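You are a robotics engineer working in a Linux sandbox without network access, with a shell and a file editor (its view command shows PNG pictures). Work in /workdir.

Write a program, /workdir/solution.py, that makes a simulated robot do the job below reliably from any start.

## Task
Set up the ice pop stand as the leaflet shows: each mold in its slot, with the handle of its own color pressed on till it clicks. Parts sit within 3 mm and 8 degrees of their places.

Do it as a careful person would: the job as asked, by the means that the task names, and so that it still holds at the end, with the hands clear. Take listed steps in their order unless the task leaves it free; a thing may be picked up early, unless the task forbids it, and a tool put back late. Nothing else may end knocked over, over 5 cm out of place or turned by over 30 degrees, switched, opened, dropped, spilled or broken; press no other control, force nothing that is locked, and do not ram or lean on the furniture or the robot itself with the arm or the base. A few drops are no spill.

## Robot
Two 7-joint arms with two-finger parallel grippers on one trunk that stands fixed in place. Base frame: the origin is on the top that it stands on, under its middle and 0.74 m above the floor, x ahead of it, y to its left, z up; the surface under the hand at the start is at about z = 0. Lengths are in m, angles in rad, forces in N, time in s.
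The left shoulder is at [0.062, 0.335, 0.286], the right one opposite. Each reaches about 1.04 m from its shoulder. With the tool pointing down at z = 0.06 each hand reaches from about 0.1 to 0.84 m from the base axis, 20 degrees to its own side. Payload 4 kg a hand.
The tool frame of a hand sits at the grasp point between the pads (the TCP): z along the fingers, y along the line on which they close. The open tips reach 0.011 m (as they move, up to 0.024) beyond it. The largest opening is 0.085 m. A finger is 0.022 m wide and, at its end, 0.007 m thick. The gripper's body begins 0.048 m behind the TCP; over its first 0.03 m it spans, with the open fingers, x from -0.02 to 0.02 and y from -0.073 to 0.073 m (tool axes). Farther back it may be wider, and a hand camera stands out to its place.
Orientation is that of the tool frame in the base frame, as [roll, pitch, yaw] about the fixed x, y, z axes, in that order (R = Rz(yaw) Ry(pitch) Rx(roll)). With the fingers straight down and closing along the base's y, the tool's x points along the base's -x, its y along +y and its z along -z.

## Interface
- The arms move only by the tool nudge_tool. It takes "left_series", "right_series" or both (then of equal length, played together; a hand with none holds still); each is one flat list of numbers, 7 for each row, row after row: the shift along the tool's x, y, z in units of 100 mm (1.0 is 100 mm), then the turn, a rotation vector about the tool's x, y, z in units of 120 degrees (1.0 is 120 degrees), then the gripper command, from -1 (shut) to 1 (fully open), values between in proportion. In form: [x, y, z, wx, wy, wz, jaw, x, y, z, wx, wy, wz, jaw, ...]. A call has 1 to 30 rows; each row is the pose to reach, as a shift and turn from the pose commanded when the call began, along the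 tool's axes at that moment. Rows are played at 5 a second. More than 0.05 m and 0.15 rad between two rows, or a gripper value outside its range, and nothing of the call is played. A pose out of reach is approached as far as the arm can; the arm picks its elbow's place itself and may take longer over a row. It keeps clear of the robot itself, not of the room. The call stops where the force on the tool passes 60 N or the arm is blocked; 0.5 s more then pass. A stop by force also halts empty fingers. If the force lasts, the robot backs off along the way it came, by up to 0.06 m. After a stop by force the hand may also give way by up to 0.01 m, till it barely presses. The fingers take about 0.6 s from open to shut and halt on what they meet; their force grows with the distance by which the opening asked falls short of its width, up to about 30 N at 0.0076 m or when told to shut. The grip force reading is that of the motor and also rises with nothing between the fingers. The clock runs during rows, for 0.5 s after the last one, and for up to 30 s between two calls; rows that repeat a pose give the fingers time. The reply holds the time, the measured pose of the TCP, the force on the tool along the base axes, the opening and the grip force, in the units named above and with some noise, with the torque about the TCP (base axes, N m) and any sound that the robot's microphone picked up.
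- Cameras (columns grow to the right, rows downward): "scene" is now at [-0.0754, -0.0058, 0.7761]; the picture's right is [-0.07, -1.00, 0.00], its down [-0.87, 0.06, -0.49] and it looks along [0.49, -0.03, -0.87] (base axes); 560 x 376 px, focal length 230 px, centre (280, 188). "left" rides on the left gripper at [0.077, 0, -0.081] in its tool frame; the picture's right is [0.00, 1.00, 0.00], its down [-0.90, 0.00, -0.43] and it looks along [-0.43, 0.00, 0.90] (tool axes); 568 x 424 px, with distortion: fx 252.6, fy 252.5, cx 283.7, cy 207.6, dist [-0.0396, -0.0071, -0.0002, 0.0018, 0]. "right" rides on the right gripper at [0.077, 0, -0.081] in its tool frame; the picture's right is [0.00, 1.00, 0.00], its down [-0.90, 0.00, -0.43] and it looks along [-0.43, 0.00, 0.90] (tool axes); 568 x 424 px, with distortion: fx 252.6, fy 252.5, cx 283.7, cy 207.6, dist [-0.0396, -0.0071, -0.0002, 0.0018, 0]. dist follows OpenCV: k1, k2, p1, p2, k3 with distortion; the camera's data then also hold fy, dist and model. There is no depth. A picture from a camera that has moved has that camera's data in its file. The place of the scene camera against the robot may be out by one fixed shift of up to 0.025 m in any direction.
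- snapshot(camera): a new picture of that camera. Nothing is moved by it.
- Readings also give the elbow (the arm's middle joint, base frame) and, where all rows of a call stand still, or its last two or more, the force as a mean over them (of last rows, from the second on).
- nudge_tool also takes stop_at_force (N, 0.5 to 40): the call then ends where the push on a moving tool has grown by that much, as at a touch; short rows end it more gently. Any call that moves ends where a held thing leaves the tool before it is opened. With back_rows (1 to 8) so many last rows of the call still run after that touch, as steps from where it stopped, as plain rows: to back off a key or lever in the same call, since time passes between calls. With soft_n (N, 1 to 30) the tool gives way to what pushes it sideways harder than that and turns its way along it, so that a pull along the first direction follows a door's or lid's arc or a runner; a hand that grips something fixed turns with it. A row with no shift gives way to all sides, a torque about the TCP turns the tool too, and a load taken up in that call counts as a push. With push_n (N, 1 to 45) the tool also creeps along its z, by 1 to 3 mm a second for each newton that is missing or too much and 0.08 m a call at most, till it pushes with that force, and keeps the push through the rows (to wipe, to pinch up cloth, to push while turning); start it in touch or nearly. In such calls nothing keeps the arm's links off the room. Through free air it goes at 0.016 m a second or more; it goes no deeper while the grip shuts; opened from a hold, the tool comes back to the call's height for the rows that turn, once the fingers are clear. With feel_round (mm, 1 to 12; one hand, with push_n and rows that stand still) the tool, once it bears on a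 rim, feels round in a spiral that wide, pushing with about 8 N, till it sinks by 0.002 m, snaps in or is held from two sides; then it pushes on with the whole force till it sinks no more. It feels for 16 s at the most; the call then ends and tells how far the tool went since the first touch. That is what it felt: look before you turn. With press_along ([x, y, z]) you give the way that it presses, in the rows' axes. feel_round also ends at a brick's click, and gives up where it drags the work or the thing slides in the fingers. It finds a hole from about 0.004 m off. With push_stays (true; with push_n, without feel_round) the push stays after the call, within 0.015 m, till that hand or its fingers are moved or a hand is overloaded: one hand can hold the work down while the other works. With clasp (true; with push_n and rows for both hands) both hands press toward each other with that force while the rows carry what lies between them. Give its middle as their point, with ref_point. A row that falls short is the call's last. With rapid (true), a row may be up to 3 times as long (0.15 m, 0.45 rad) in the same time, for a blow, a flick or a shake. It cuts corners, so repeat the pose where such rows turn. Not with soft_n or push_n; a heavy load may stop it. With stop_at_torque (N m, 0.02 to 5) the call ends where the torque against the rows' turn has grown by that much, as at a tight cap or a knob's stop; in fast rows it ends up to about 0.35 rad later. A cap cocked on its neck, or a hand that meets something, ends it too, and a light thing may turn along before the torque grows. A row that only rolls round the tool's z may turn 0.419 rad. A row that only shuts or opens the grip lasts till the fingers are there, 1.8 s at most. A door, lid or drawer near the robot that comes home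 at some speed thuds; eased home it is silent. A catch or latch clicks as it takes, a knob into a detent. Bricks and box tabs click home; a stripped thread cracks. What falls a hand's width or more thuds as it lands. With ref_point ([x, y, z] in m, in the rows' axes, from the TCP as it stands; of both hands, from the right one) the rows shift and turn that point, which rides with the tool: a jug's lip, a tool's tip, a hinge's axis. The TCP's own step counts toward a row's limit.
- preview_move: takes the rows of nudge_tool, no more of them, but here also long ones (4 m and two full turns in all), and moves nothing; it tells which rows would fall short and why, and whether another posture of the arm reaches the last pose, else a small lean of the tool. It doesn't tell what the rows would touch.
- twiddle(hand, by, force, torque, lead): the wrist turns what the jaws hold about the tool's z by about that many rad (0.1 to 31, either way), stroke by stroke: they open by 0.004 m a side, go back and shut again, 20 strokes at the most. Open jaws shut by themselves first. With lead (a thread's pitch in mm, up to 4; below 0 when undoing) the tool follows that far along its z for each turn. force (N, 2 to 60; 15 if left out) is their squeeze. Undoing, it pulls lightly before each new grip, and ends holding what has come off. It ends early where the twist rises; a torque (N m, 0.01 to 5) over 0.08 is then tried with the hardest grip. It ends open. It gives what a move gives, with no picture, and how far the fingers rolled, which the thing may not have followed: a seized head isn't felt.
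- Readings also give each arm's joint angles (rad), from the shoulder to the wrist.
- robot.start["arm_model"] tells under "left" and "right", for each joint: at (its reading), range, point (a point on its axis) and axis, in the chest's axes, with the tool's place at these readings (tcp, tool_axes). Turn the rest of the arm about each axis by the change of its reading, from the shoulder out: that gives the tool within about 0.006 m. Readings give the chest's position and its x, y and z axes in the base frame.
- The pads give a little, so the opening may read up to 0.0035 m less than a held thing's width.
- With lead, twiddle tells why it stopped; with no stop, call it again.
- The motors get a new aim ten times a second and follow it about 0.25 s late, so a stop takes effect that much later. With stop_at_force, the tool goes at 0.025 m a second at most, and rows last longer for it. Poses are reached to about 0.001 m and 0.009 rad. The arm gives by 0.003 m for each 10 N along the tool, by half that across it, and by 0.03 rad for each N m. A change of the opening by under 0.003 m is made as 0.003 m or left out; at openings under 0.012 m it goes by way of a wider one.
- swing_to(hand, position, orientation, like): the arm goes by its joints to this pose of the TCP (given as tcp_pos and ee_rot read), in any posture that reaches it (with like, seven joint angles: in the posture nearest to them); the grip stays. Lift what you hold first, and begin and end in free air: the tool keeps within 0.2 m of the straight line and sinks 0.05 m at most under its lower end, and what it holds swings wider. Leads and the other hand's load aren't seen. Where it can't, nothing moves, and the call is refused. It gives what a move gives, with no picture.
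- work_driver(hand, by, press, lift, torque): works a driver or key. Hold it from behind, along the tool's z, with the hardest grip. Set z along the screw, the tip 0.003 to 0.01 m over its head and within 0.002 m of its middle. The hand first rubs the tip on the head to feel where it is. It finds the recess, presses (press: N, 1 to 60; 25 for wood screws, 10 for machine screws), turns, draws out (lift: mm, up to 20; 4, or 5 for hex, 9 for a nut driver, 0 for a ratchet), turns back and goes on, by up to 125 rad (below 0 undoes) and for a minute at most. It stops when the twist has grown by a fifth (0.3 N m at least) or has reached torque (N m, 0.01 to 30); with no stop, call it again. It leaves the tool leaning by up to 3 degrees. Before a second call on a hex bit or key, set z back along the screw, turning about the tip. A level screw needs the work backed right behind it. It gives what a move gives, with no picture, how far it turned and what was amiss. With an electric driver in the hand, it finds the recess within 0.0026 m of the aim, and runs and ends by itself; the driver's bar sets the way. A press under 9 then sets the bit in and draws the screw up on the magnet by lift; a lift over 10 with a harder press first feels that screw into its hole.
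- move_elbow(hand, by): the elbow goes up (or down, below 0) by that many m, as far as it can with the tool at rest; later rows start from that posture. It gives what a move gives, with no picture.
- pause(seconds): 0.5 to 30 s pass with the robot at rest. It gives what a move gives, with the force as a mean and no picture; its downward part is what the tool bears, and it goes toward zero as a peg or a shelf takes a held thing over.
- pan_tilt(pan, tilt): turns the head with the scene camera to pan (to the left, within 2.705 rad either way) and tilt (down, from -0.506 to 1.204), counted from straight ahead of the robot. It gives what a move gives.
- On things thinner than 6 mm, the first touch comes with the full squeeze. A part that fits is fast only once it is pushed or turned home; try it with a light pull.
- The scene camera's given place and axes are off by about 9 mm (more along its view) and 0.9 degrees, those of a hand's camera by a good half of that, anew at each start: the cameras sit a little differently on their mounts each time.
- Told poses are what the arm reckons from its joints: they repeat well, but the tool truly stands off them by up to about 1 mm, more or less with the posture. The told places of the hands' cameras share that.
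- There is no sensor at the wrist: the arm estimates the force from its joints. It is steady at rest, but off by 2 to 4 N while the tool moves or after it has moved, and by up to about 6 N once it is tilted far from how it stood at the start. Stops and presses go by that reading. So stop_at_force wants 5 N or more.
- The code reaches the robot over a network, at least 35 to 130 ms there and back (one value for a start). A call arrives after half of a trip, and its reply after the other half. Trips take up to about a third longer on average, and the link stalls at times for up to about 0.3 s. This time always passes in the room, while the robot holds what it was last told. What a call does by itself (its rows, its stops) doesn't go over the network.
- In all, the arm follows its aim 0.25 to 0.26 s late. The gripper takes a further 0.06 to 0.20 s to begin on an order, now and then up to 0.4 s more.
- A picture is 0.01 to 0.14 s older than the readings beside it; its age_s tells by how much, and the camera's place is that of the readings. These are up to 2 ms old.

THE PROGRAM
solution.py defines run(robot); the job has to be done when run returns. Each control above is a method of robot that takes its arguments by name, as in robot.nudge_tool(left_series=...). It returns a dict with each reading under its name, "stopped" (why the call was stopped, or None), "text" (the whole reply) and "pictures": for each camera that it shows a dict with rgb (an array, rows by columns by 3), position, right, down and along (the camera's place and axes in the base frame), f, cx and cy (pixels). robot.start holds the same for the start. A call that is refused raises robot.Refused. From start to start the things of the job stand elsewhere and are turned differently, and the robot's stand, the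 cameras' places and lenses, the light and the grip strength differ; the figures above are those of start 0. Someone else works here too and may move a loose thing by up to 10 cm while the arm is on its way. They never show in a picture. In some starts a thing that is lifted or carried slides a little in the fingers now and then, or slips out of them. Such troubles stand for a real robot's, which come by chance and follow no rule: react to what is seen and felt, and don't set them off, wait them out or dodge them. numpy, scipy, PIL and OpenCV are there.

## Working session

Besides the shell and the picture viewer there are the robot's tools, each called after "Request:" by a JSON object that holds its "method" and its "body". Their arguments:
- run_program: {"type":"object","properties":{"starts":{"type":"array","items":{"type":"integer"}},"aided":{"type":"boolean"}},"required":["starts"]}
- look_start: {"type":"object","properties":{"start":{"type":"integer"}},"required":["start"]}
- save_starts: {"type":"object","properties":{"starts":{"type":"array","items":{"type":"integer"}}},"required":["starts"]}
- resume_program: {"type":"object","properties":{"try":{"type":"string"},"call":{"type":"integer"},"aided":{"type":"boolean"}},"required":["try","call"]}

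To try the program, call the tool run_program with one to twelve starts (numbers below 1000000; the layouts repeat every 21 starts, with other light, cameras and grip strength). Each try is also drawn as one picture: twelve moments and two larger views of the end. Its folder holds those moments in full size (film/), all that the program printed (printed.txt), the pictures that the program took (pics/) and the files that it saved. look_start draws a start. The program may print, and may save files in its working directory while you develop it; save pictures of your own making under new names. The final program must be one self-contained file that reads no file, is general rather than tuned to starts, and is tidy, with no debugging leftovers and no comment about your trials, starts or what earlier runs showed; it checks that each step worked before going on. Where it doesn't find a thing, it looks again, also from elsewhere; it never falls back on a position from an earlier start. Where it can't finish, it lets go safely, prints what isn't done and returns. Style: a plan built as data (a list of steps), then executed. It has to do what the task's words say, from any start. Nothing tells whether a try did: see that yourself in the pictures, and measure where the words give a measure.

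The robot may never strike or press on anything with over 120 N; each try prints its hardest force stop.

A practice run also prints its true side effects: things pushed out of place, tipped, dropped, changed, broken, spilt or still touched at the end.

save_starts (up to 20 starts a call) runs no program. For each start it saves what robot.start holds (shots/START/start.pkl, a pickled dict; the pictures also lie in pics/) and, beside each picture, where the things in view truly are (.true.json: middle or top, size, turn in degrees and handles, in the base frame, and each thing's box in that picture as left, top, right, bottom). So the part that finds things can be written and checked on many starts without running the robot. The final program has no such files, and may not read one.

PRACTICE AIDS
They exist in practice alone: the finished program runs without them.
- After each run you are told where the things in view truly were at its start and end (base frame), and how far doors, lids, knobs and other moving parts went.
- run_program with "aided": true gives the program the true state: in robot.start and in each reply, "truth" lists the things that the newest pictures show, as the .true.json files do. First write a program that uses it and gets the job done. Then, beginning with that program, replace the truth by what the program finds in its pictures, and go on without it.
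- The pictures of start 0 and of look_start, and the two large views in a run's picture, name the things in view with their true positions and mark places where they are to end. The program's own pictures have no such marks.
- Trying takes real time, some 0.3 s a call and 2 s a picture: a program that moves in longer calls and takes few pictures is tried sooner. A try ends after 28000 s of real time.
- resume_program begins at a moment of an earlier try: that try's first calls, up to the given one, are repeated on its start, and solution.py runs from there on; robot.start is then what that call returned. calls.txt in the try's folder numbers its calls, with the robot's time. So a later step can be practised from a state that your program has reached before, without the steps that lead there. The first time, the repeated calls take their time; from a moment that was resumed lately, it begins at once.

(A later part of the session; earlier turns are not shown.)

View /workdir/v/a.png

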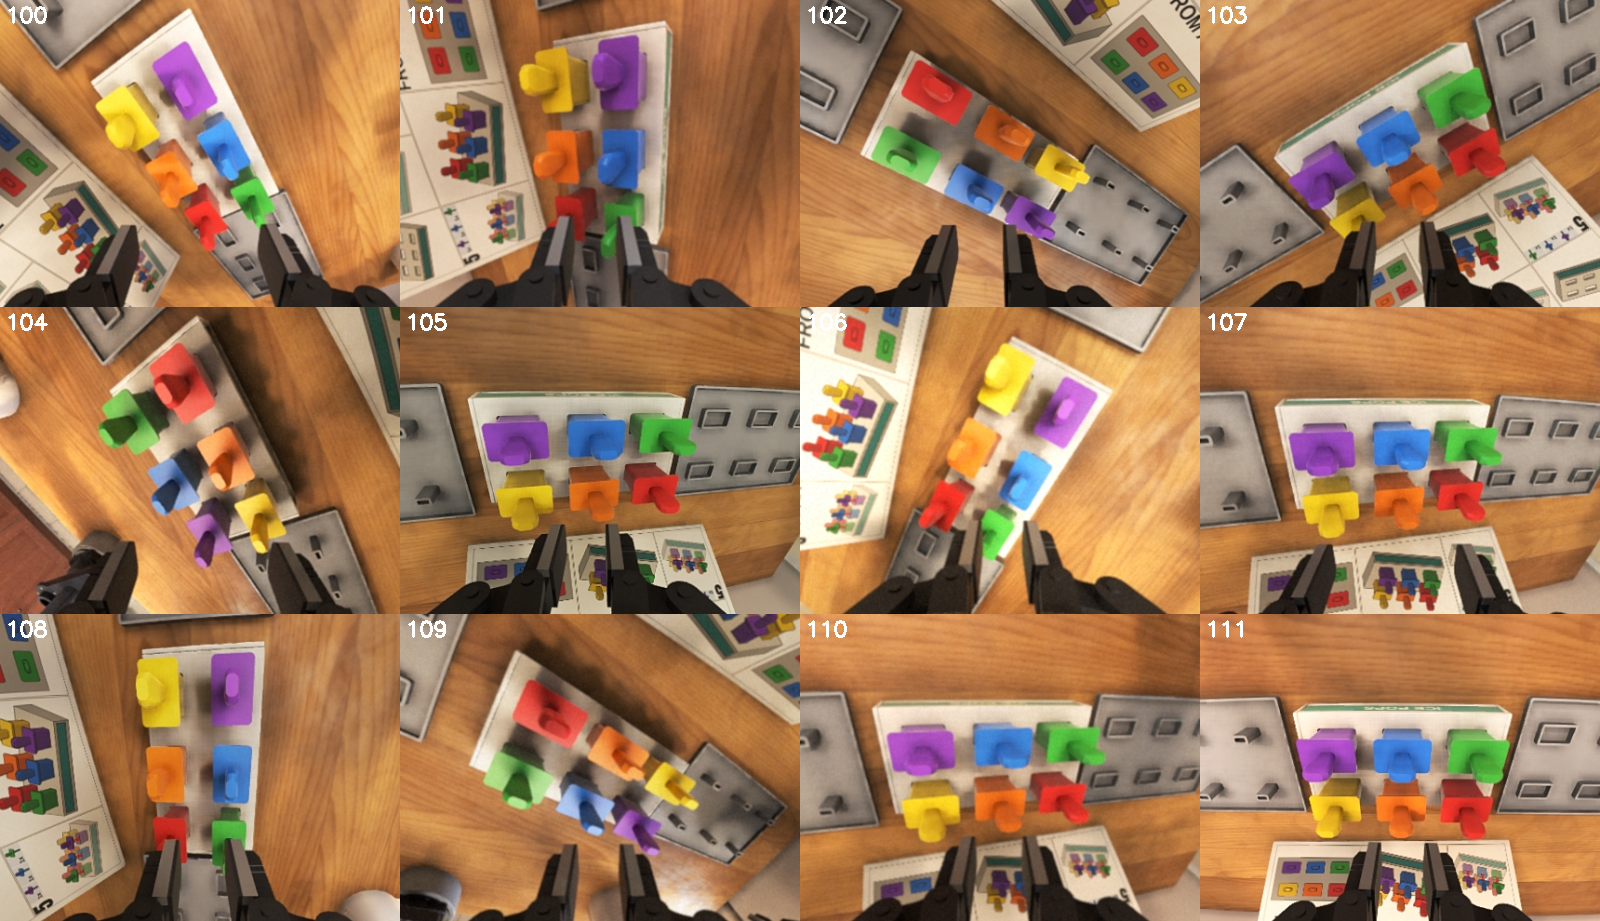

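View /workdir/runs/018_start109/film.png

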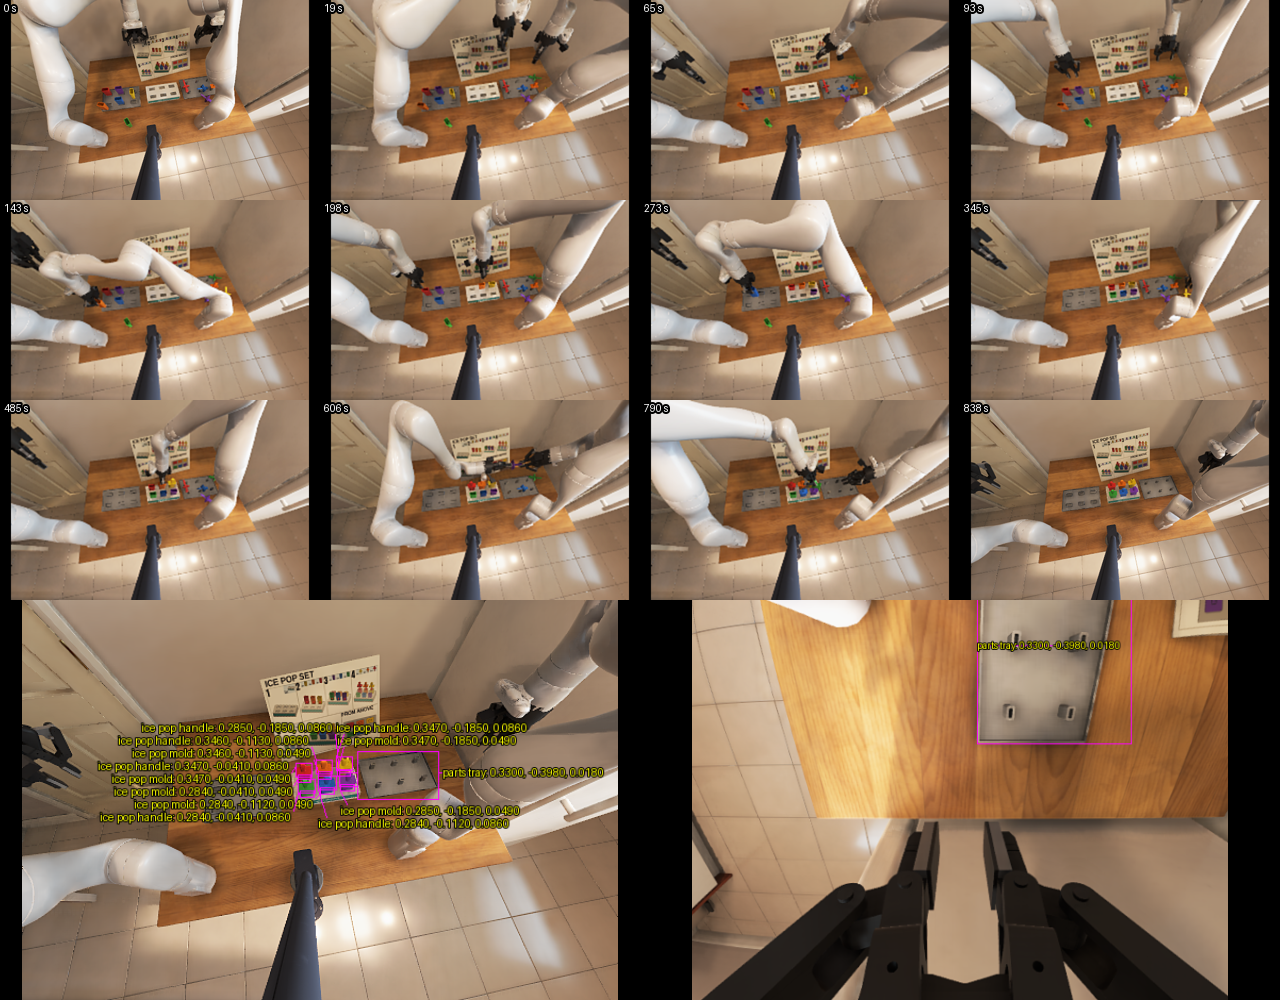

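Request:
{"method": "run_program", "body": {"starts": [112,113,114,115,116,117,118,119,120,5003,5011,5020], "aided": false}}

```text
start 112: the program ran to its end; ended at 867 s after 491 calls; force stops 0; side effects: none; picture: runs/019_start112/film.png
truly, at the start (base frame, m): ice pop mold middle [0.333, 0.432, 0.045], turned 162.0 degrees; ice pop mold middle [0.165, 0.337, 0.041], turned 155.0 degrees; ice pop mold middle [0.372, 0.284, 0.045], turned -90.0 degrees; ice pop mold middle [0.288, 0.284, 0.045], turned -90.0 degrees; ice pop mold middle [0.288, 0.372, 0.045], turned -90.0 degrees; ice pop mold middle [0.372, 0.372, 0.045], turned -90.0 degrees; ice pop handle middle [0.366, -0.241, 0.022], turned -128.0 degrees; ice pop handle middle [0.238, -0.37, 0.014], turned 112.0 degrees; ice pop handle middle [0.196, -0.137, 0.019], turned -71.0 degrees; ice pop handle middle [0.37, -0.32, 0.023], turned -161.0 degrees; ice pop handle middle [0.36, -0.083, 0.024], turned -167.0 degrees; ice pop handle middle [0.274, -0.135, 0.055], turned -79.0 degrees; parts tray middle [0.332, -0.212, 0.018], turned -78.0 degrees; leaflet middle [0.577, 0.137, 0.133], turned -94.0 degrees; parts tray middle [0.33, 0.372, 0.007], turned -90.0 degrees; ice pop stand middle [0.315, 0.087, 0.024], turned -90.0 degrees
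truly, at the end (base frame, m): ice pop mold middle [0.346, 0.159, 0.049], turned 90.0 degrees; ice pop mold middle [0.345, 0.087, 0.049], turned 90.0 degrees; ice pop mold middle [0.345, 0.015, 0.049], turned -90.0 degrees; ice pop mold middle [0.284, 0.159, 0.049], turned -90.0 degrees; ice pop mold middle [0.284, 0.087, 0.049], turned 90.0 degrees; ice pop mold middle [0.284, 0.015, 0.049], turned -90.0 degrees; ice pop handle middle [0.346, 0.159, 0.086], turned -90.0 degrees; ice pop handle middle [0.345, 0.087, 0.086], turned -90.0 degrees; ice pop handle middle [0.345, 0.015, 0.086], turned 89.0 degrees; ice pop handle middle [0.284, 0.159, 0.086], turned 91.0 degrees; ice pop handle middle [0.284, 0.087, 0.086], turned 90.0 degrees; ice pop handle middle [0.284, 0.015, 0.086], turned -90.0 degrees; parts tray middle [0.332, -0.212, 0.018], turned -78.0 degrees; parts tray middle [0.33, 0.372, 0.007], turned -90.0 degrees; ice pop stand middle [0.315, 0.087, 0.024], turned -90.0 degrees
put the back row's molds in: the orange mold may have slid in the fingers
put the back row's molds in: the red mold may have slid in the fingers
put the front row's molds in: the blue mold may have slid in the fingers
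check the molds: the purple mold is not in its seat

start 113: the program ran to its end; ended at 979 s after 527 calls; force stops 0; side effects: none; picture: runs/019_start113/film.png
truly, at the start (base frame, m): ice pop mold middle [0.367, 0.351, 0.045], turned -90.0 degrees; ice pop mold middle [0.228, 0.45, 0.041], turned -55.0 degrees; ice pop mold middle [0.314, 0.182, 0.045], turned -64.0 degrees; ice pop mold middle [0.13, 0.227, 0.041], turned -133.0 degrees; ice pop mold middle [0.183, 0.347, 0.041], turned -142.0 degrees; ice pop mold middle [0.332, 0.266, 0.045], turned -61.0 degrees; ice pop handle middle [0.312, -0.311, 0.023], turned 5.0 degrees; ice pop handle middle [0.29, -0.383, 0.055], turned -87.0 degrees; ice pop handle middle [0.249, -0.463, 0.019], turned -135.0 degrees; ice pop handle middle [0.396, -0.359, 0.022], turned -100.0 degrees; ice pop handle middle [0.327, -0.21, 0.023], turned 42.0 degrees; ice pop handle middle [0.228, -0.361, 0.014], turned 90.0 degrees; leaflet middle [0.58, -0.042, 0.133], turned -91.0 degrees; parts tray middle [0.327, -0.293, 0.018], turned -87.0 degrees; ice pop stand middle [0.315, -0.013, 0.024], turned -90.0 degrees; parts tray middle [0.325, 0.263, 0.007], turned -90.0 degrees
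truly, at the end (base frame, m): ice pop mold middle [0.345, 0.06, 0.049], turned -90.0 degrees; ice pop mold middle [0.344, -0.013, 0.049], turned -90.0 degrees; ice pop mold middle [0.345, -0.085, 0.049], turned -89.0 degrees; ice pop mold middle [0.283, 0.059, 0.049], turned -90.0 degrees; ice pop mold middle [0.282, -0.014, 0.049], turned 90.0 degrees; ice pop mold middle [0.284, -0.085, 0.049], turned 90.0 degrees; ice pop handle middle [0.345, 0.06, 0.086], turned -90.0 degrees; ice pop handle middle [0.344, -0.013, 0.086], turned -90.0 degrees; ice pop handle middle [0.345, -0.085, 0.086], turned 91.0 degrees; ice pop handle middle [0.283, 0.059, 0.086], turned -90.0 degrees; ice pop handle middle [0.282, -0.014, 0.086], turned -90.0 degrees; ice pop handle middle [0.284, -0.085, 0.086], turned 90.0 degrees; parts tray middle [0.327, -0.293, 0.018], turned -87.0 degrees; parts tray middle [0.325, 0.263, 0.007], turned -90.0 degrees
put the back row's molds in: the yellow mold may have slid in the fingers
put the front row's molds in: the blue mold may have slid in the fingers
put the front row's molds in: the blue mold may have slid in the fingers
press the back row's handles on: the yellow handle has slid in the fingers
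press the back row's handles on: the yellow handle may have slid in the fingers
press the back row's handles on: the yellow handle may have slid in the fingers

start 114: the program ran to its end; ended at 793 s after 450 calls; force stops 0; side effects: none; picture: runs/019_start114/film.png
truly, at the start (base frame, m): ice pop mold middle [0.372, 0.26, 0.045], turned -90.0 degrees; ice pop mold middle [0.188, 0.09, 0.041], turned 65.0 degrees; ice pop mold middle [0.372, 0.084, 0.045], turned -90.0 degrees; ice pop mold middle [0.192, 0.267, 0.041], turned -17.0 degrees; ice pop mold middle [0.202, 0.175, 0.041], turned -125.0 degrees; ice pop mold middle [0.372, 0.172, 0.045], turned -90.0 degrees; ice pop handle middle [0.346, -0.396, 0.023], turned -151.0 degrees; ice pop handle middle [0.29, -0.516, 0.021], turned 140.0 degrees; ice pop handle middle [0.215, -0.381, 0.014], turned 53.0 degrees; ice pop handle middle [0.386, -0.553, 0.014], turned -174.0 degrees; ice pop handle middle [0.342, -0.315, 0.023], turned -151.0 degrees; ice pop handle middle [0.288, -0.31, 0.055], turned -90.0 degrees; leaflet middle [0.578, -0.119, 0.133], turned -86.0 degrees; parts tray middle [0.33, -0.398, 0.018], turned -90.0 degrees; ice pop stand middle [0.315, -0.113, 0.024], turned -90.0 degrees; parts tray middle [0.33, 0.172, 0.007], turned -90.0 degrees
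truly, at the end (base frame, m): ice pop mold middle [0.345, -0.041, 0.049], turned -90.0 degrees; ice pop mold middle [0.345, -0.113, 0.049], turned 90.0 degrees; ice pop mold middle [0.346, -0.184, 0.049], turned -91.0 degrees; ice pop mold middle [0.284, -0.04, 0.049], turned -90.0 degrees; ice pop mold middle [0.284, -0.113, 0.049], turned -90.0 degrees; ice pop mold middle [0.284, -0.185, 0.049], turned -90.0 degrees; ice pop handle middle [0.345, -0.041, 0.086], turned 90.0 degrees; ice pop handle middle [0.345, -0.113, 0.086], turned 90.0 degrees; ice pop handle middle [0.346, -0.184, 0.086], turned -91.0 degrees; ice pop handle middle [0.284, -0.04, 0.086], turned 90.0 degrees; ice pop handle middle [0.284, -0.113, 0.086], turned 90.0 degrees; ice pop handle middle [0.284, -0.185, 0.086], turned -90.0 degrees; parts tray middle [0.33, -0.398, 0.018], turned -90.0 degrees; ice pop stand middle [0.315, -0.113, 0.024], turned -90.0 degrees
put the back row's molds in: the yellow mold may have slid in the fingers

start 115: the program ran to its end; ended at 1304 s after 644 calls; force stops 0; side effects: none; picture: runs/019_start115/film.png
truly, at the start (base frame, m): ice pop mold middle [0.328, 0.235, 0.045], turned -90.0 degrees; ice pop mold middle [0.136, 0.134, 0.041], turned 172.0 degrees; ice pop mold middle [0.372, 0.084, 0.045], turned -90.0 degrees; ice pop mold middle [0.173, 0.32, 0.041], turned -77.0 degrees; ice pop mold middle [0.206, 0.083, 0.041], turned 129.0 degrees; ice pop mold middle [0.372, 0.172, 0.045], turned -90.0 degrees; ice pop handle middle [0.362, -0.405, 0.055], turned -93.0 degrees; ice pop handle middle [0.213, -0.386, 0.019], turned -32.0 degrees; ice pop handle middle [0.448, -0.511, 0.019], turned 94.0 degrees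; ice pop handle middle [0.338, -0.281, 0.024], turned 169.0 degrees; ice pop handle middle [0.255, -0.576, 0.014], turned -166.0 degrees; parts tray middle [0.32, -0.403, 0.018], turned -93.0 degrees; leaflet middle [0.579, -0.141, 0.133], turned -79.0 degrees; ice pop stand middle [0.315, -0.113, 0.024], turned -90.0 degrees; parts tray middle [0.33, 0.172, 0.007], turned -90.0 degrees
truly, at the end (base frame, m): ice pop mold middle [0.346, -0.041, 0.049], turned 90.0 degrees; ice pop mold middle [0.347, -0.113, 0.049], turned 90.0 degrees; ice pop mold middle [0.347, -0.186, 0.049], turned -90.0 degrees; ice pop mold middle [0.285, -0.041, 0.049], turned 90.0 degrees; ice pop mold middle [0.284, -0.114, 0.049], turned 90.0 degrees; ice pop mold middle [0.284, -0.186, 0.049], turned -90.0 degrees; ice pop handle middle [0.346, -0.041, 0.086], turned -90.0 degrees; ice pop handle middle [0.347, -0.113, 0.086], turned 90.0 degrees; ice pop handle middle [0.347, -0.186, 0.086], turned 89.0 degrees; ice pop handle middle [0.285, -0.041, 0.086], turned 90.0 degrees; ice pop handle middle [0.284, -0.114, 0.086], turned 90.0 degrees; ice pop handle middle [0.284, -0.186, 0.086], turned -90.0 degrees; parts tray middle [0.32, -0.403, 0.018], turned -93.0 degrees
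put the back row's molds in: the orange mold may have slid in the fingers
put the back row's molds in: the red mold slipped out of the hand
put the back row's molds in: the red mold may have slid in the fingers
put the front row's molds in: the green mold may have slid in the fingers
put the front row's molds in: the green mold may have slid in the fingers
press the back row's handles on: the yellow handle may have slid in the fingers
press the back row's handles on: the yellow handle has slid in the fingers
press the back row's handles on: the orange handle may have slid in the fingers

start 116: the program ran to its end; ended at 986 s after 547 calls; force stops 0; side effects: none; picture: runs/019_start116/film.png
truly, at the start (base frame, m): ice pop mold middle [0.372, 0.41, 0.045], turned -90.0 degrees; ice pop mold middle [0.271, 0.367, 0.045], turned 16.0 degrees; ice pop mold middle [0.378, 0.268, 0.045], turned 176.0 degrees; ice pop mold middle [0.23, 0.508, 0.041], turned -31.0 degrees; ice pop mold middle [0.177, 0.265, 0.041], turned -76.0 degrees; ice pop mold middle [0.372, 0.322, 0.045], turned -90.0 degrees; ice pop handle middle [0.399, -0.352, 0.023], turned 102.0 degrees; ice pop handle middle [0.282, -0.432, 0.019], turned -131.0 degrees; ice pop handle middle [0.3, -0.131, 0.028], turned 122.0 degrees; ice pop handle middle [0.317, -0.329, 0.023], turned 67.0 degrees; ice pop handle middle [0.442, -0.304, 0.019], turned -150.0 degrees; ice pop handle middle [0.13, -0.179, 0.019], turned 157.0 degrees; leaflet middle [0.58, 0.098, 0.133], turned -97.0 degrees; ice pop stand middle [0.315, 0.037, 0.024], turned -90.0 degrees; parts tray middle [0.33, -0.248, 0.018], turned -90.0 degrees; parts tray middle [0.33, 0.322, 0.007], turned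 -90.0 degrees
truly, at the end (base frame, m): ice pop mold middle [0.346, 0.108, 0.049], turned -90.0 degrees; ice pop mold middle [0.347, 0.036, 0.049], turned 90.0 degrees; ice pop mold middle [0.347, -0.036, 0.049], turned 90.0 degrees; ice pop mold middle [0.285, 0.109, 0.049], turned 90.0 degrees; ice pop mold middle [0.284, 0.037, 0.049], turned -89.0 degrees; ice pop mold middle [0.285, -0.035, 0.049], turned -90.0 degrees; ice pop handle middle [0.346, 0.108, 0.086], turned 90.0 degrees; ice pop handle middle [0.347, 0.036, 0.086], turned 90.0 degrees; ice pop handle middle [0.347, -0.036, 0.086], turned 90.0 degrees; ice pop handle middle [0.285, 0.109, 0.086], turned -91.0 degrees; ice pop handle middle [0.284, 0.037, 0.086], turned -88.0 degrees; ice pop handle middle [0.285, -0.035, 0.086], turned -90.0 degrees; parts tray middle [0.33, 0.322, 0.007], turned -90.0 degrees; parts tray middle [0.33, -0.248, 0.018], turned -90.0 degrees
press the back row's handles on: the yellow handle may have slid in the fingers
press the front row's handles on: the purple handle slipped out of the hand
press the front row's handles on: the blue handle slipped out of the hand
press the front row's handles on: the blue handle may have slid in the fingers
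press the front row's handles on: the green handle may have slid in the fingers

start 117: the program ran to its end; ended at 787 s after 463 calls; force stops 0; side effects: none; picture: runs/019_start117/film.png
truly, at the start (base frame, m): ice pop mold middle [0.375, 0.275, 0.045], turned -88.0 degrees; ice pop mold middle [0.189, 0.183, 0.041], turned 31.0 degrees; ice pop mold middle [0.381, 0.099, 0.045], turned -88.0 degrees; ice pop mold middle [0.297, 0.096, 0.045], turned -88.0 degrees; ice pop mold middle [0.227, 0.323, 0.041], turned 164.0 degrees; ice pop mold middle [0.329, 0.178, 0.045], turned -66.0 degrees; ice pop handle middle [0.403, -0.4, 0.024], turned 98.0 degrees; ice pop handle middle [0.198, -0.371, 0.014], turned 72.0 degrees; ice pop handle middle [0.231, -0.529, 0.014], turned 102.0 degrees; ice pop handle middle [0.575, -0.512, 0.019], turned -98.0 degrees; ice pop handle middle [0.34, -0.317, 0.023], turned 168.0 degrees; ice pop handle middle [0.295, -0.447, 0.022], turned -122.0 degrees; parts tray middle [0.331, -0.387, 0.018], turned -90.0 degrees; leaflet middle [0.578, -0.152, 0.133], turned -93.0 degrees; ice pop stand middle [0.315, -0.113, 0.024], turned -90.0 degrees; parts tray middle [0.336, 0.186, 0.007], turned -88.0 degrees
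truly, at the end (base frame, m): ice pop mold middle [0.346, -0.04, 0.049], turned -90.0 degrees; ice pop mold middle [0.346, -0.113, 0.049], turned -90.0 degrees; ice pop mold middle [0.347, -0.185, 0.049], turned -90.0 degrees; ice pop mold middle [0.283, -0.041, 0.049], turned -90.0 degrees; ice pop mold middle [0.284, -0.113, 0.049], turned -90.0 degrees; ice pop mold middle [0.284, -0.184, 0.049], turned -90.0 degrees; ice pop handle middle [0.346, -0.04, 0.086], turned 91.0 degrees; ice pop handle middle [0.346, -0.113, 0.086], turned -90.0 degrees; ice pop handle middle [0.347, -0.185, 0.086], turned 90.0 degrees; ice pop handle middle [0.283, -0.041, 0.086], turned 90.0 degrees; ice pop handle middle [0.284, -0.113, 0.086], turned 90.0 degrees; ice pop handle middle [0.284, -0.184, 0.086], turned 90.0 degrees; parts tray middle [0.331, -0.387, 0.018], turned -90.0 degrees
put the front row's molds in: the blue mold may have slid in the fingers
put the front row's molds in: the blue mold may have slid in the fingers

start 118: the program ran to its end; ended at 1016 s after 564 calls; force stops 0; side effects: none; picture: runs/019_start118/film.png
truly, at the start (base frame, m): ice pop mold middle [0.374, 0.307, 0.045], turned -87.0 degrees; ice pop mold middle [0.193, 0.374, 0.041], turned -38.0 degrees; ice pop mold middle [0.383, 0.131, 0.045], turned -87.0 degrees; ice pop mold middle [0.208, 0.213, 0.041], turned 130.0 degrees; ice pop mold middle [0.134, 0.215, 0.041], turned 110.0 degrees; ice pop mold middle [0.327, 0.214, 0.045], turned 69.0 degrees; ice pop handle middle [0.372, -0.348, 0.055], turned -90.0 degrees; ice pop handle middle [0.179, -0.504, 0.019], turned -1.0 degrees; ice pop handle middle [0.232, -0.373, 0.017], turned 84.0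 degrees; ice pop handle middle [0.402, -0.452, 0.023], turned -80.0 degrees; ice pop handle middle [0.391, -0.247, 0.023], turned 78.0 degrees; ice pop handle middle [0.317, -0.403, 0.026], turned 0.0 degrees; leaflet middle [0.574, -0.046, 0.133], turned -95.0 degrees; parts tray middle [0.337, 0.217, 0.007], turned -87.0 degrees; ice pop stand middle [0.315, -0.063, 0.024], turned -90.0 degrees; parts tray middle [0.33, -0.348, 0.018], turned -90.0 degrees
truly, at the end (base frame, m): ice pop mold middle [0.347, 0.008, 0.049], turned -90.0 degrees; ice pop mold middle [0.346, -0.064, 0.049], turned 90.0 degrees; ice pop mold middle [0.346, -0.136, 0.049], turned -90.0 degrees; ice pop mold middle [0.284, 0.008, 0.049], turned 90.0 degrees; ice pop mold middle [0.285, -0.063, 0.049], turned -90.0 degrees; ice pop mold middle [0.284, -0.135, 0.049], turned -90.0 degrees; ice pop handle middle [0.347, 0.008, 0.086], turned -91.0 degrees; ice pop handle middle [0.346, -0.064, 0.086], turned -89.0 degrees; ice pop handle middle [0.346, -0.136, 0.086], turned 90.0 degrees; ice pop handle middle [0.284, 0.008, 0.086], turned -90.0 degrees; ice pop handle middle [0.285, -0.063, 0.086], turned 91.0 degrees; ice pop handle middle [0.284, -0.135, 0.086], turned -90.0 degrees; parts tray middle [0.329, -0.349, 0.018], turned -90.0 degrees; parts tray middle [0.337, 0.217, 0.007], turned -87.0 degrees
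put the front row's molds in: the purple mold slipped out of the hand
press the back row's handles on: the yellow handle may have slid in the fingers
press the back row's handles on: the orange handle has slid in the fingers
press the back row's handles on: the orange handle may have slid in the fingers
press the back row's handles on: the red handle may have slid in the fingers
press the front row's handles on: the purple handle may have slid in the fingers
press the front row's handles on: the blue handle slipped out of the hand

start 119: the program ran to its end; ended at 896 s after 500 calls; force stops 0; side effects: none; picture: runs/019_start119/film.png
truly, at the start (base frame, m): ice pop mold middle [0.383, 0.274, 0.045], turned -93.0 degrees; ice pop mold middle [0.19, 0.163, 0.041], turned 108.0 degrees; ice pop mold middle [0.331, 0.195, 0.045], turned -166.0 degrees; ice pop mold middle [0.265, 0.124, 0.045], turned -99.0 degrees; ice pop mold middle [0.122, 0.259, 0.041], turned -61.0 degrees; ice pop mold middle [0.328, 0.087, 0.045], turned 83.0 degrees; ice pop handle middle [0.351, -0.378, 0.023], turned -87.0 degrees; ice pop handle middle [0.261, -0.462, 0.027], turned 177.0 degrees; ice pop handle middle [0.257, -0.56, 0.019], turned -25.0 degrees; ice pop handle middle [0.392, -0.446, 0.023], turned -134.0 degrees; ice pop handle middle [0.351, -0.293, 0.023], turned -67.0 degrees; ice pop handle middle [0.225, -0.394, 0.017], turned 76.0 degrees; leaflet middle [0.575, -0.138, 0.133], turned -90.0 degrees; parts tray middle [0.336, 0.189, 0.007], turned -93.0 degrees; parts tray middle [0.333, -0.394, 0.018], turned -88.0 degrees; ice pop stand middle [0.315, -0.113, 0.024], turned -90.0 degrees
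truly, at the end (base frame, m): ice pop mold middle [0.344, -0.04, 0.049], turned -90.0 degrees; ice pop mold middle [0.346, -0.112, 0.049], turned 90.0 degrees; ice pop mold middle [0.345, -0.183, 0.049], turned 90.0 degrees; ice pop mold middle [0.283, -0.04, 0.049], turned -90.0 degrees; ice pop mold middle [0.283, -0.112, 0.049], turned 90.0 degrees; ice pop mold middle [0.283, -0.183, 0.049], turned 90.0 degrees; ice pop handle middle [0.344, -0.04, 0.086], turned 90.0 degrees; ice pop handle middle [0.346, -0.112, 0.086], turned 90.0 degrees; ice pop handle middle [0.345, -0.183, 0.086], turned 91.0 degrees; ice pop handle middle [0.283, -0.04, 0.086], turned 90.0 degrees; ice pop handle middle [0.283, -0.112, 0.086], turned 90.0 degrees; ice pop handle middle [0.283, -0.183, 0.086], turned -89.0 degrees; parts tray middle [0.333, -0.394, 0.018], turned -88.0 degrees; ice pop stand middle [0.314, -0.112, 0.024], turned -90.0 degrees; leaflet middle [0.575, -0.138, 0.133], turned -90.0 degrees
put the front row's molds in: the purple mold may have slid in the fingers
put the front row's molds in: the blue mold may have slid in the fingers
put the front row's molds in: the blue mold has slid in the fingers
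press the back row's handles on: the yellow handle may have slid in the fingers

start 120: the program ran to its end; ended at 813 s after 473 calls; force stops 0; side effects: none; picture: runs/019_start120/film.png
truly, at the start (base frame, m): ice pop mold middle [0.372, 0.26, 0.045], turned -90.0 degrees; ice pop mold middle [0.23, 0.304, 0.041], turned 100.0 degrees; ice pop mold middle [0.372, 0.084, 0.045], turned -90.0 degrees; ice pop mold middle [0.288, 0.084, 0.045], turned -90.0 degrees; ice pop mold middle [0.229, 0.194, 0.041], turned 92.0 degrees; ice pop mold middle [0.372, 0.172, 0.045], turned -90.0 degrees; ice pop handle middle [0.457, -0.383, 0.029], turned -126.0 degrees; ice pop handle middle [0.315, -0.471, 0.023], turned 49.0 degrees; ice pop handle middle [0.171, -0.509, 0.019], turned -172.0 degrees; ice pop handle middle [0.385, -0.514, 0.023], turned 164.0 degrees; ice pop handle middle [0.414, -0.331, 0.024], turned 87.0 degrees; ice pop handle middle [0.286, -0.333, 0.022], turned -67.0 degrees; parts tray middle [0.336, -0.394, 0.018], turned -92.0 degrees; leaflet middle [0.582, -0.148, 0.133], turned -88.0 degrees; parts tray middle [0.33, 0.172, 0.007], turned -90.0 degrees; ice pop stand middle [0.315, -0.113, 0.024], turned -90.0 degrees
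truly, at the end (base frame, m): ice pop mold middle [0.345, -0.041, 0.049], turned -90.0 degrees; ice pop mold middle [0.346, -0.113, 0.049], turned 90.0 degrees; ice pop mold middle [0.346, -0.185, 0.049], turned -90.0 degrees; ice pop mold middle [0.284, -0.041, 0.049], turned -90.0 degrees; ice pop mold middle [0.285, -0.113, 0.049], turned 90.0 degrees; ice pop mold middle [0.284, -0.185, 0.049], turned -90.0 degrees; ice pop handle middle [0.345, -0.041, 0.086], turned 90.0 degrees; ice pop handle middle [0.346, -0.113, 0.086], turned 90.0 degrees; ice pop handle middle [0.346, -0.185, 0.086], turned 90.0 degrees; ice pop handle middle [0.284, -0.041, 0.086], turned 89.0 degrees; ice pop handle middle [0.285, -0.113, 0.086], turned 90.0 degrees; ice pop handle middle [0.284, -0.185, 0.086], turned -90.0 degrees; parts tray middle [0.336, -0.394, 0.018], turned -92.0 degrees
press the back row's handles on: the yellow handle may have slid in the fingers

start 5003: the program ran to its end; ended at 1086 s after 548 calls; force stops 0; side effects: none; picture: runs/019_start5003/film.png
truly, at the start (base frame, m): ice pop mold middle [0.372, 0.46, 0.045], turned -90.0 degrees; ice pop mold middle [0.347, 0.261, 0.045], turned -81.0 degrees; ice pop mold middle [0.203, 0.464, 0.041], turned 115.0 degrees; ice pop mold middle [0.226, 0.395, 0.041], turned 110.0 degrees; ice pop mold middle [0.307, 0.333, 0.045], turned -2.0 degrees; ice pop handle middle [0.322, -0.189, 0.023], turned 147.0 degrees; ice pop handle middle [0.276, -0.383, 0.019], turned 172.0 degrees; ice pop handle middle [0.113, -0.187, 0.019], turned 19.0 degrees; ice pop handle middle [0.392, -0.21, 0.022], turned 116.0 degrees; ice pop handle middle [0.372, -0.11, 0.055], turned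 -90.0 degrees; ice pop handle middle [0.224, -0.15, 0.019], turned -71.0 degrees; parts tray middle [0.33, 0.372, 0.007], turned -90.0 degrees; ice pop stand middle [0.315, 0.087, 0.024], turned -90.0 degrees; leaflet middle [0.576, 0.111, 0.133], turned -87.0 degrees; parts tray middle [0.33, -0.198, 0.018], turned -90.0 degrees
truly, at the end (base frame, m): ice pop mold middle [0.346, 0.159, 0.049], turned -90.0 degrees; ice pop mold middle [0.346, 0.087, 0.049], turned 90.0 degrees; ice pop mold middle [0.346, 0.016, 0.049], turned -90.0 degrees; ice pop mold middle [0.283, 0.159, 0.049], turned -90.0 degrees; ice pop mold middle [0.284, 0.087, 0.049], turned 90.0 degrees; ice pop mold middle [0.284, 0.015, 0.049], turned 90.0 degrees; ice pop handle middle [0.346, 0.159, 0.086], turned 90.0 degrees; ice pop handle middle [0.346, 0.087, 0.086], turned 90.0 degrees; ice pop handle middle [0.346, 0.016, 0.086], turned 89.0 degrees; ice pop handle middle [0.283, 0.159, 0.086], turned 90.0 degrees; ice pop handle middle [0.284, 0.087, 0.086], turned -90.0 degrees; ice pop handle middle [0.284, 0.015, 0.086], turned 90.0 degrees; parts tray middle [0.33, 0.372, 0.007], turned -90.0 degrees; parts tray middle [0.33, -0.198, 0.018], turned -90.0 degrees; ice pop stand middle [0.315, 0.087, 0.024], turned -90.0 degrees; leaflet middle [0.576, 0.111, 0.133], turned -87.0 degrees
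put the back row's molds in: the orange mold may have slid in the fingers
put the back row's molds in: the orange mold may have slid in the fingers
put the front row's molds in: the purple mold may have slid in the fingers
put the front row's molds in: the purple mold may have slid in the fingers
put the front row's molds in: the green mold may have slid in the fingers
put the front row's molds in: the green mold may have slid in the fingers
press the back row's handles on: the yellow handle may have slid in the fingers
press the front row's handles on: the green handle may have slid in the fingers

start 5011: the program ran to its end; ended at 821 s after 469 calls; force stops 0; side effects: none; picture: runs/019_start5011/film.png
truly, at the start (base frame, m): ice pop mold middle [0.375, 0.307, 0.045], turned -87.0 degrees; ice pop mold middle [0.193, 0.374, 0.041], turned -38.0 degrees; ice pop mold middle [0.383, 0.131, 0.045], turned -87.0 degrees; ice pop mold middle [0.208, 0.213, 0.041], turned 130.0 degrees; ice pop mold middle [0.134, 0.215, 0.041], turned 110.0 degrees; ice pop mold middle [0.327, 0.214, 0.045], turned 69.0 degrees; ice pop handle middle [0.372, -0.348, 0.055], turned -90.0 degrees; ice pop handle middle [0.232, -0.373, 0.017], turned 84.0 degrees; ice pop handle middle [0.402, -0.452, 0.023], turned -80.0 degrees; ice pop handle middle [0.391, -0.247, 0.023], turned 78.0 degrees; ice pop handle middle [0.317, -0.403, 0.026], turned 0.0 degrees; leaflet middle [0.574, -0.046, 0.133], turned -95.0 degrees; parts tray middle [0.33, -0.348, 0.018], turned -90.0 degrees; ice pop stand middle [0.315, -0.063, 0.024], turned -90.0 degrees; parts tray middle [0.337, 0.217, 0.007], turned -87.0 degrees
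truly, at the end (base frame, m): ice pop mold middle [0.346, 0.009, 0.049], turned -90.0 degrees; ice pop mold middle [0.346, -0.063, 0.049], turned 90.0 degrees; ice pop mold middle [0.346, -0.135, 0.049], turned -90.0 degrees; ice pop mold middle [0.284, 0.009, 0.049], turned 90.0 degrees; ice pop mold middle [0.284, -0.063, 0.049], turned -90.0 degrees; ice pop mold middle [0.284, -0.134, 0.049], turned 90.0 degrees; ice pop handle middle [0.346, 0.009, 0.086], turned -90.0 degrees; ice pop handle middle [0.346, -0.063, 0.086], turned 90.0 degrees; ice pop handle middle [0.346, -0.135, 0.086], turned 90.0 degrees; ice pop handle middle [0.284, 0.009, 0.086], turned 90.0 degrees; ice pop handle middle [0.284, -0.063, 0.086], turned 90.0 degrees; ice pop handle middle [0.284, -0.134, 0.086], turned -90.0 degrees; parts tray middle [0.329, -0.348, 0.018], turned -90.0 degrees
put the back row's molds in: the orange mold may have slid in the fingers
put the back row's molds in: the orange mold may have slid in the fingers
put the back row's molds in: the orange mold may have slid in the fingers
put the front row's molds in: the blue mold may have slid in the fingers

start 5020: the program ran to its end; ended at 796 s after 480 calls; force stops 0; side effects: none; picture: runs/019_start5020/film.png
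truly, at the start (base frame, m): ice pop mold middle [0.372, 0.46, 0.045], turned -90.0 degrees; ice pop mold middle [0.288, 0.46, 0.045], turned -90.0 degrees; ice pop mold middle [0.372, 0.284, 0.045], turned -90.0 degrees; ice pop mold middle [0.178, 0.313, 0.041], turned 155.0 degrees; ice pop mold middle [0.339, 0.353, 0.045], turned -88.0 degrees; ice pop handle middle [0.379, -0.216, 0.055], turned -88.0 degrees; ice pop handle middle [0.268, -0.361, 0.019], turned 1.0 degrees; ice pop handle middle [0.294, -0.265, 0.022], turned -137.0 degrees; ice pop handle middle [0.391, -0.335, 0.023], turned 164.0 degrees; ice pop handle middle [0.329, -0.107, 0.023], turned -12.0 degrees; ice pop handle middle [0.132, -0.134, 0.019], turned 41.0 degrees; parts tray middle [0.33, 0.372, 0.007], turned -90.0 degrees; leaflet middle [0.577, 0.137, 0.133], turned -81.0 degrees; ice pop stand middle [0.315, 0.087, 0.024], turned -90.0 degrees; parts tray middle [0.337, -0.217, 0.018], turned -88.0 degrees
truly, at the end (base frame, m): ice pop mold middle [0.346, 0.159, 0.049], turned -90.0 degrees; ice pop mold middle [0.346, 0.087, 0.049], turned -90.0 degrees; ice pop mold middle [0.346, 0.015, 0.049], turned -90.0 degrees; ice pop mold middle [0.284, 0.159, 0.049], turned 90.0 degrees; ice pop mold middle [0.284, 0.087, 0.049], turned -89.0 degrees; ice pop mold middle [0.284, 0.015, 0.049], turned -90.0 degrees; ice pop handle middle [0.346, 0.159, 0.086], turned -90.0 degrees; ice pop handle middle [0.346, 0.087, 0.086], turned 90.0 degrees; ice pop handle middle [0.346, 0.015, 0.086], turned 90.0 degrees; ice pop handle middle [0.284, 0.159, 0.086], turned 90.0 degrees; ice pop handle middle [0.284, 0.087, 0.086], turned 91.0 degrees; ice pop handle middle [0.284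, 0.015, 0.086], turned 90.0 degrees; parts tray middle [0.336, -0.217, 0.018], turned -88.0 degrees; parts tray middle [0.33, 0.372, 0.007], turned -90.0 degrees; ice pop stand middle [0.315, 0.087, 0.024], turned -90.0 degrees
put the front row's molds in: the blue mold may have slid in the fingers
put the front row's molds in: the blue mold may have slid in the fingers
put the front row's molds in: the green mold may have slid in the fingers
put the front row's molds in: the green mold may have slid in the fingers
```

```bash
cd /workdir && cmp solution.py final_v6.py && echo same && cat ends.py && python ends.py 019 && ls -la v/a.png && wc solution.py
```

```text
same
import cv2,glob,sys,numpy as np
ims=[]
for d in sorted(glob.glob(f'runs/{sys.argv[1]}_start*')):
    f=sorted(glob.glob(d+'/pics/*.png'))[-2]
    im=cv2.imread(f); im=cv2.resize(im[0:330,70:500],(400,307),interpolation=cv2.INTER_AREA); cv2.putText(im,d.split('start')[1],(5,22),0,0.7,(255,255,255),2); ims.append(im)
ims+=[ims[0]*0]*(-len(ims)%4)
cv2.imwrite('v/a.png',np.vstack([np.hstack(ims[i:i+4]) for i in range(0,len(ims),4)]))
-rw-r--r-- 1 agent agent 2272013 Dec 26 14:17 v/a.png
 1921 12211 99535 solution.py
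```

View /workdir/v/a.png

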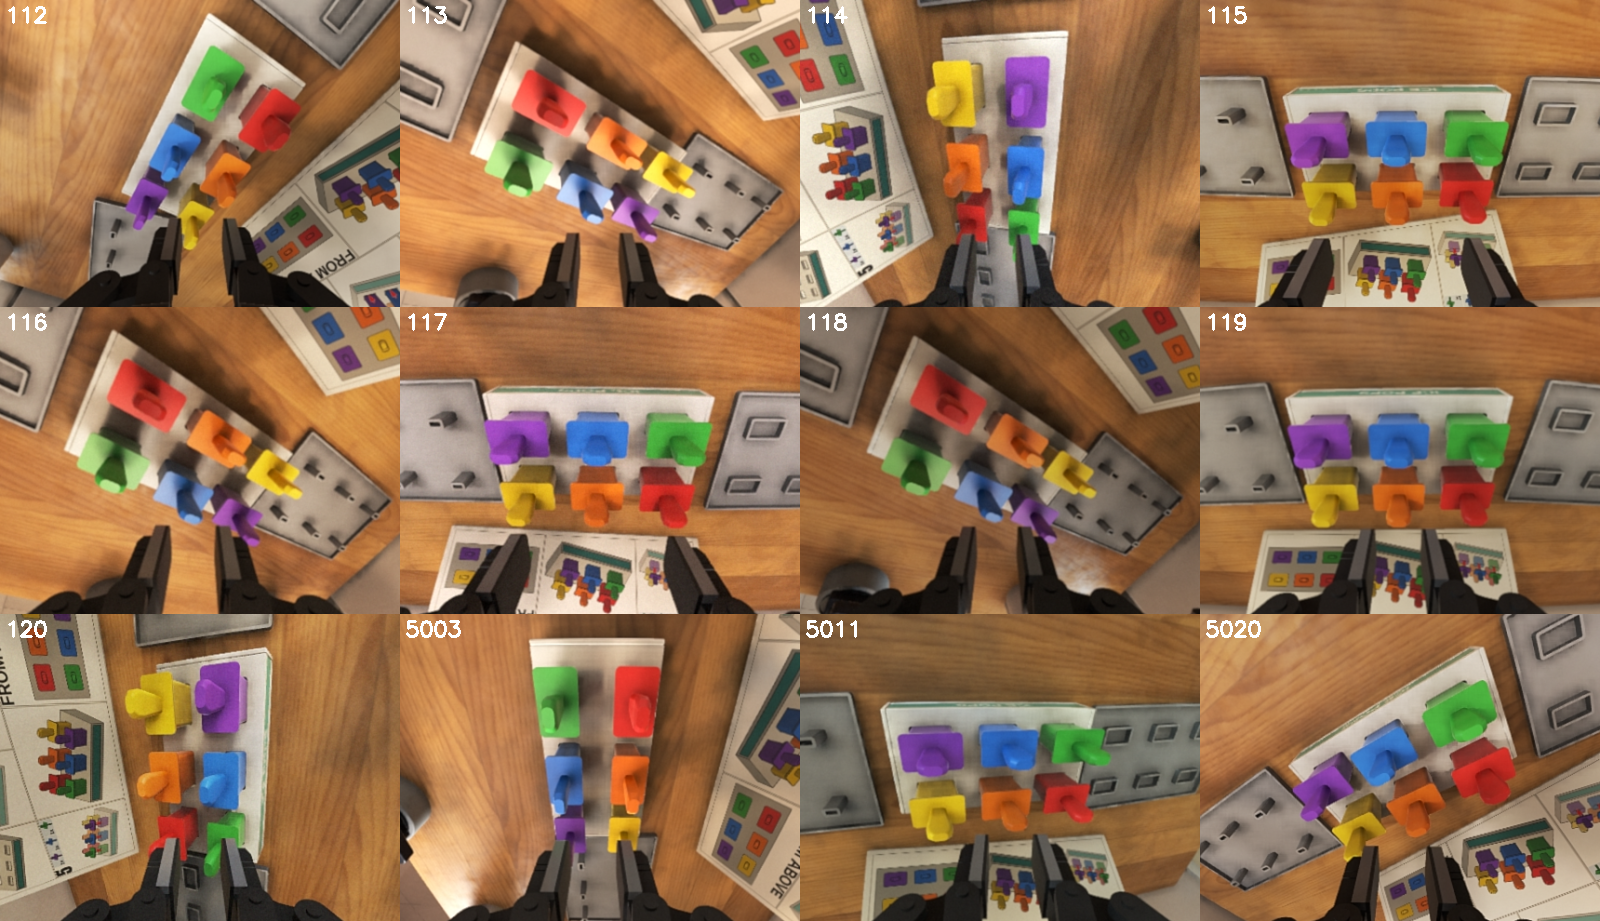

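```bash
cd /workdir && for d in runs/018_start* runs/019_start*; do echo "== $d"; tail -n 4 $d/printed.txt; done; grep -n "open(\|np.load\|imread\|imwrite\|truth" solution.py
```

```text
== runs/018_start100
put the back row's molds in: the red mold may have slid in the fingers
put the front row's molds in: the purple mold may have slid in the fingers
== runs/018_start101
read the leaflet: the leaflet cannot be read
== runs/018_start102
put the back row's molds in: the orange mold does not go in
put the front row's molds in: the green mold may have slid in the fingers
== runs/018_start103
put the front row's molds in: the blue mold slipped out of the hand
press the back row's handles on: the orange handle slipped out of the hand
press the front row's handles on: the purple handle may have slid in the fingers
== runs/018_start104
put the front row's molds in: the purple mold may have slid in the fingers
put the front row's molds in: the blue mold slipped out of the hand
press the front row's handles on: the blue handle has slid in the fingers
press the front row's handles on: the green handle may have slid in the fingers
== runs/018_start105
press the front row's handles on: the purple handle slipped out of the hand
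== runs/018_start106
put the front row's molds in: the blue mold may have slid in the fingers
put the front row's molds in: the green mold may have slid in the fingers
press the back row's handles on: the orange handle may have slid in the fingers
press the back row's handles on: the orange handle may have slid in the fingers
== runs/018_start107
put the back row's molds in: the yellow mold may have slid in the fingers
put the front row's molds in: the green mold may have slid in the fingers
== runs/018_start108
put the back row's molds in: no longer in place: orange mold
put the front row's molds in: the green mold may have slid in the fingers
press the front row's handles on: the blue handle may have slid in the fingers
press the front row's handles on: the green handle may have slid in the fingers
== runs/018_start109
put the back row's molds in: the orange mold may have slid in the fingers
press the back row's handles on: the yellow handle has slid in the fingers
press the front row's handles on: the purple handle may have slid in the fingers
== runs/018_start110
put the back row's molds in: the red mold may have slid in the fingers
put the back row's molds in: the red mold may have slid in the fingers
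put the front row's molds in: the purple mold may have slid in the fingers
put the front row's molds in: the green mold may have slid in the fingers
== runs/018_start111
press the back row's handles on: no longer in place: red handle
== runs/019_start112
put the back row's molds in: the orange mold may have slid in the fingers
put the back row's molds in: the red mold may have slid in the fingers
put the front row's molds in: the blue mold may have slid in the fingers
check the molds: the purple mold is not in its seat
== runs/019_start113
put the front row's molds in: the blue mold may have slid in the fingers
press the back row's handles on: the yellow handle has slid in the fingers
press the back row's handles on: the yellow handle may have slid in the fingers
press the back row's handles on: the yellow handle may have slid in the fingers
== runs/019_start114
put the back row's molds in: the yellow mold may have slid in the fingers
== runs/019_start115
put the front row's molds in: the green mold may have slid in the fingers
press the back row's handles on: the yellow handle may have slid in the fingers
press the back row's handles on: the yellow handle has slid in the fingers
press the back row's handles on: the orange handle may have slid in the fingers
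== runs/019_start116
press the front row's handles on: the purple handle slipped out of the hand
press the front row's handles on: the blue handle slipped out of the hand
press the front row's handles on: the blue handle may have slid in the fingers
press the front row's handles on: the green handle may have slid in the fingers
== runs/019_start117
put the front row's molds in: the blue mold may have slid in the fingers
put the front row's molds in: the blue mold may have slid in the fingers
== runs/019_start118
press the back row's handles on: the orange handle may have slid in the fingers
press the back row's handles on: the red handle may have slid in the fingers
press the front row's handles on: the purple handle may have slid in the fingers
press the front row's handles on: the blue handle slipped out of the hand
== runs/019_start119
put the front row's molds in: the purple mold may have slid in the fingers
put the front row's molds in: the blue mold may have slid in the fingers
put the front row's molds in: the blue mold has slid in the fingers
press the back row's handles on: the yellow handle may have slid in the fingers
== runs/019_start120
press the back row's handles on: the yellow handle may have slid in the fingers
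== runs/019_start5003
put the front row's molds in: the green mold may have slid in the fingers
put the front row's molds in: the green mold may have slid in the fingers
press the back row's handles on: the yellow handle may have slid in the fingers
press the front row's handles on: the green handle may have slid in the fingers
== runs/019_start5011
put the back row's molds in: the orange mold may have slid in the fingers
put the back row's molds in: the orange mold may have slid in the fingers
put the back row's molds in: the orange mold may have slid in the fingers
put the front row's molds in: the blue mold may have slid in the fingers
== runs/019_start5020
put the front row's molds in: the blue mold may have slid in the fingers
put the front row's molds in: the blue mold may have slid in the fingers
put the front row's molds in: the green mold may have slid in the fingers
put the front row's molds in: the green mold may have slid in the fingers
```

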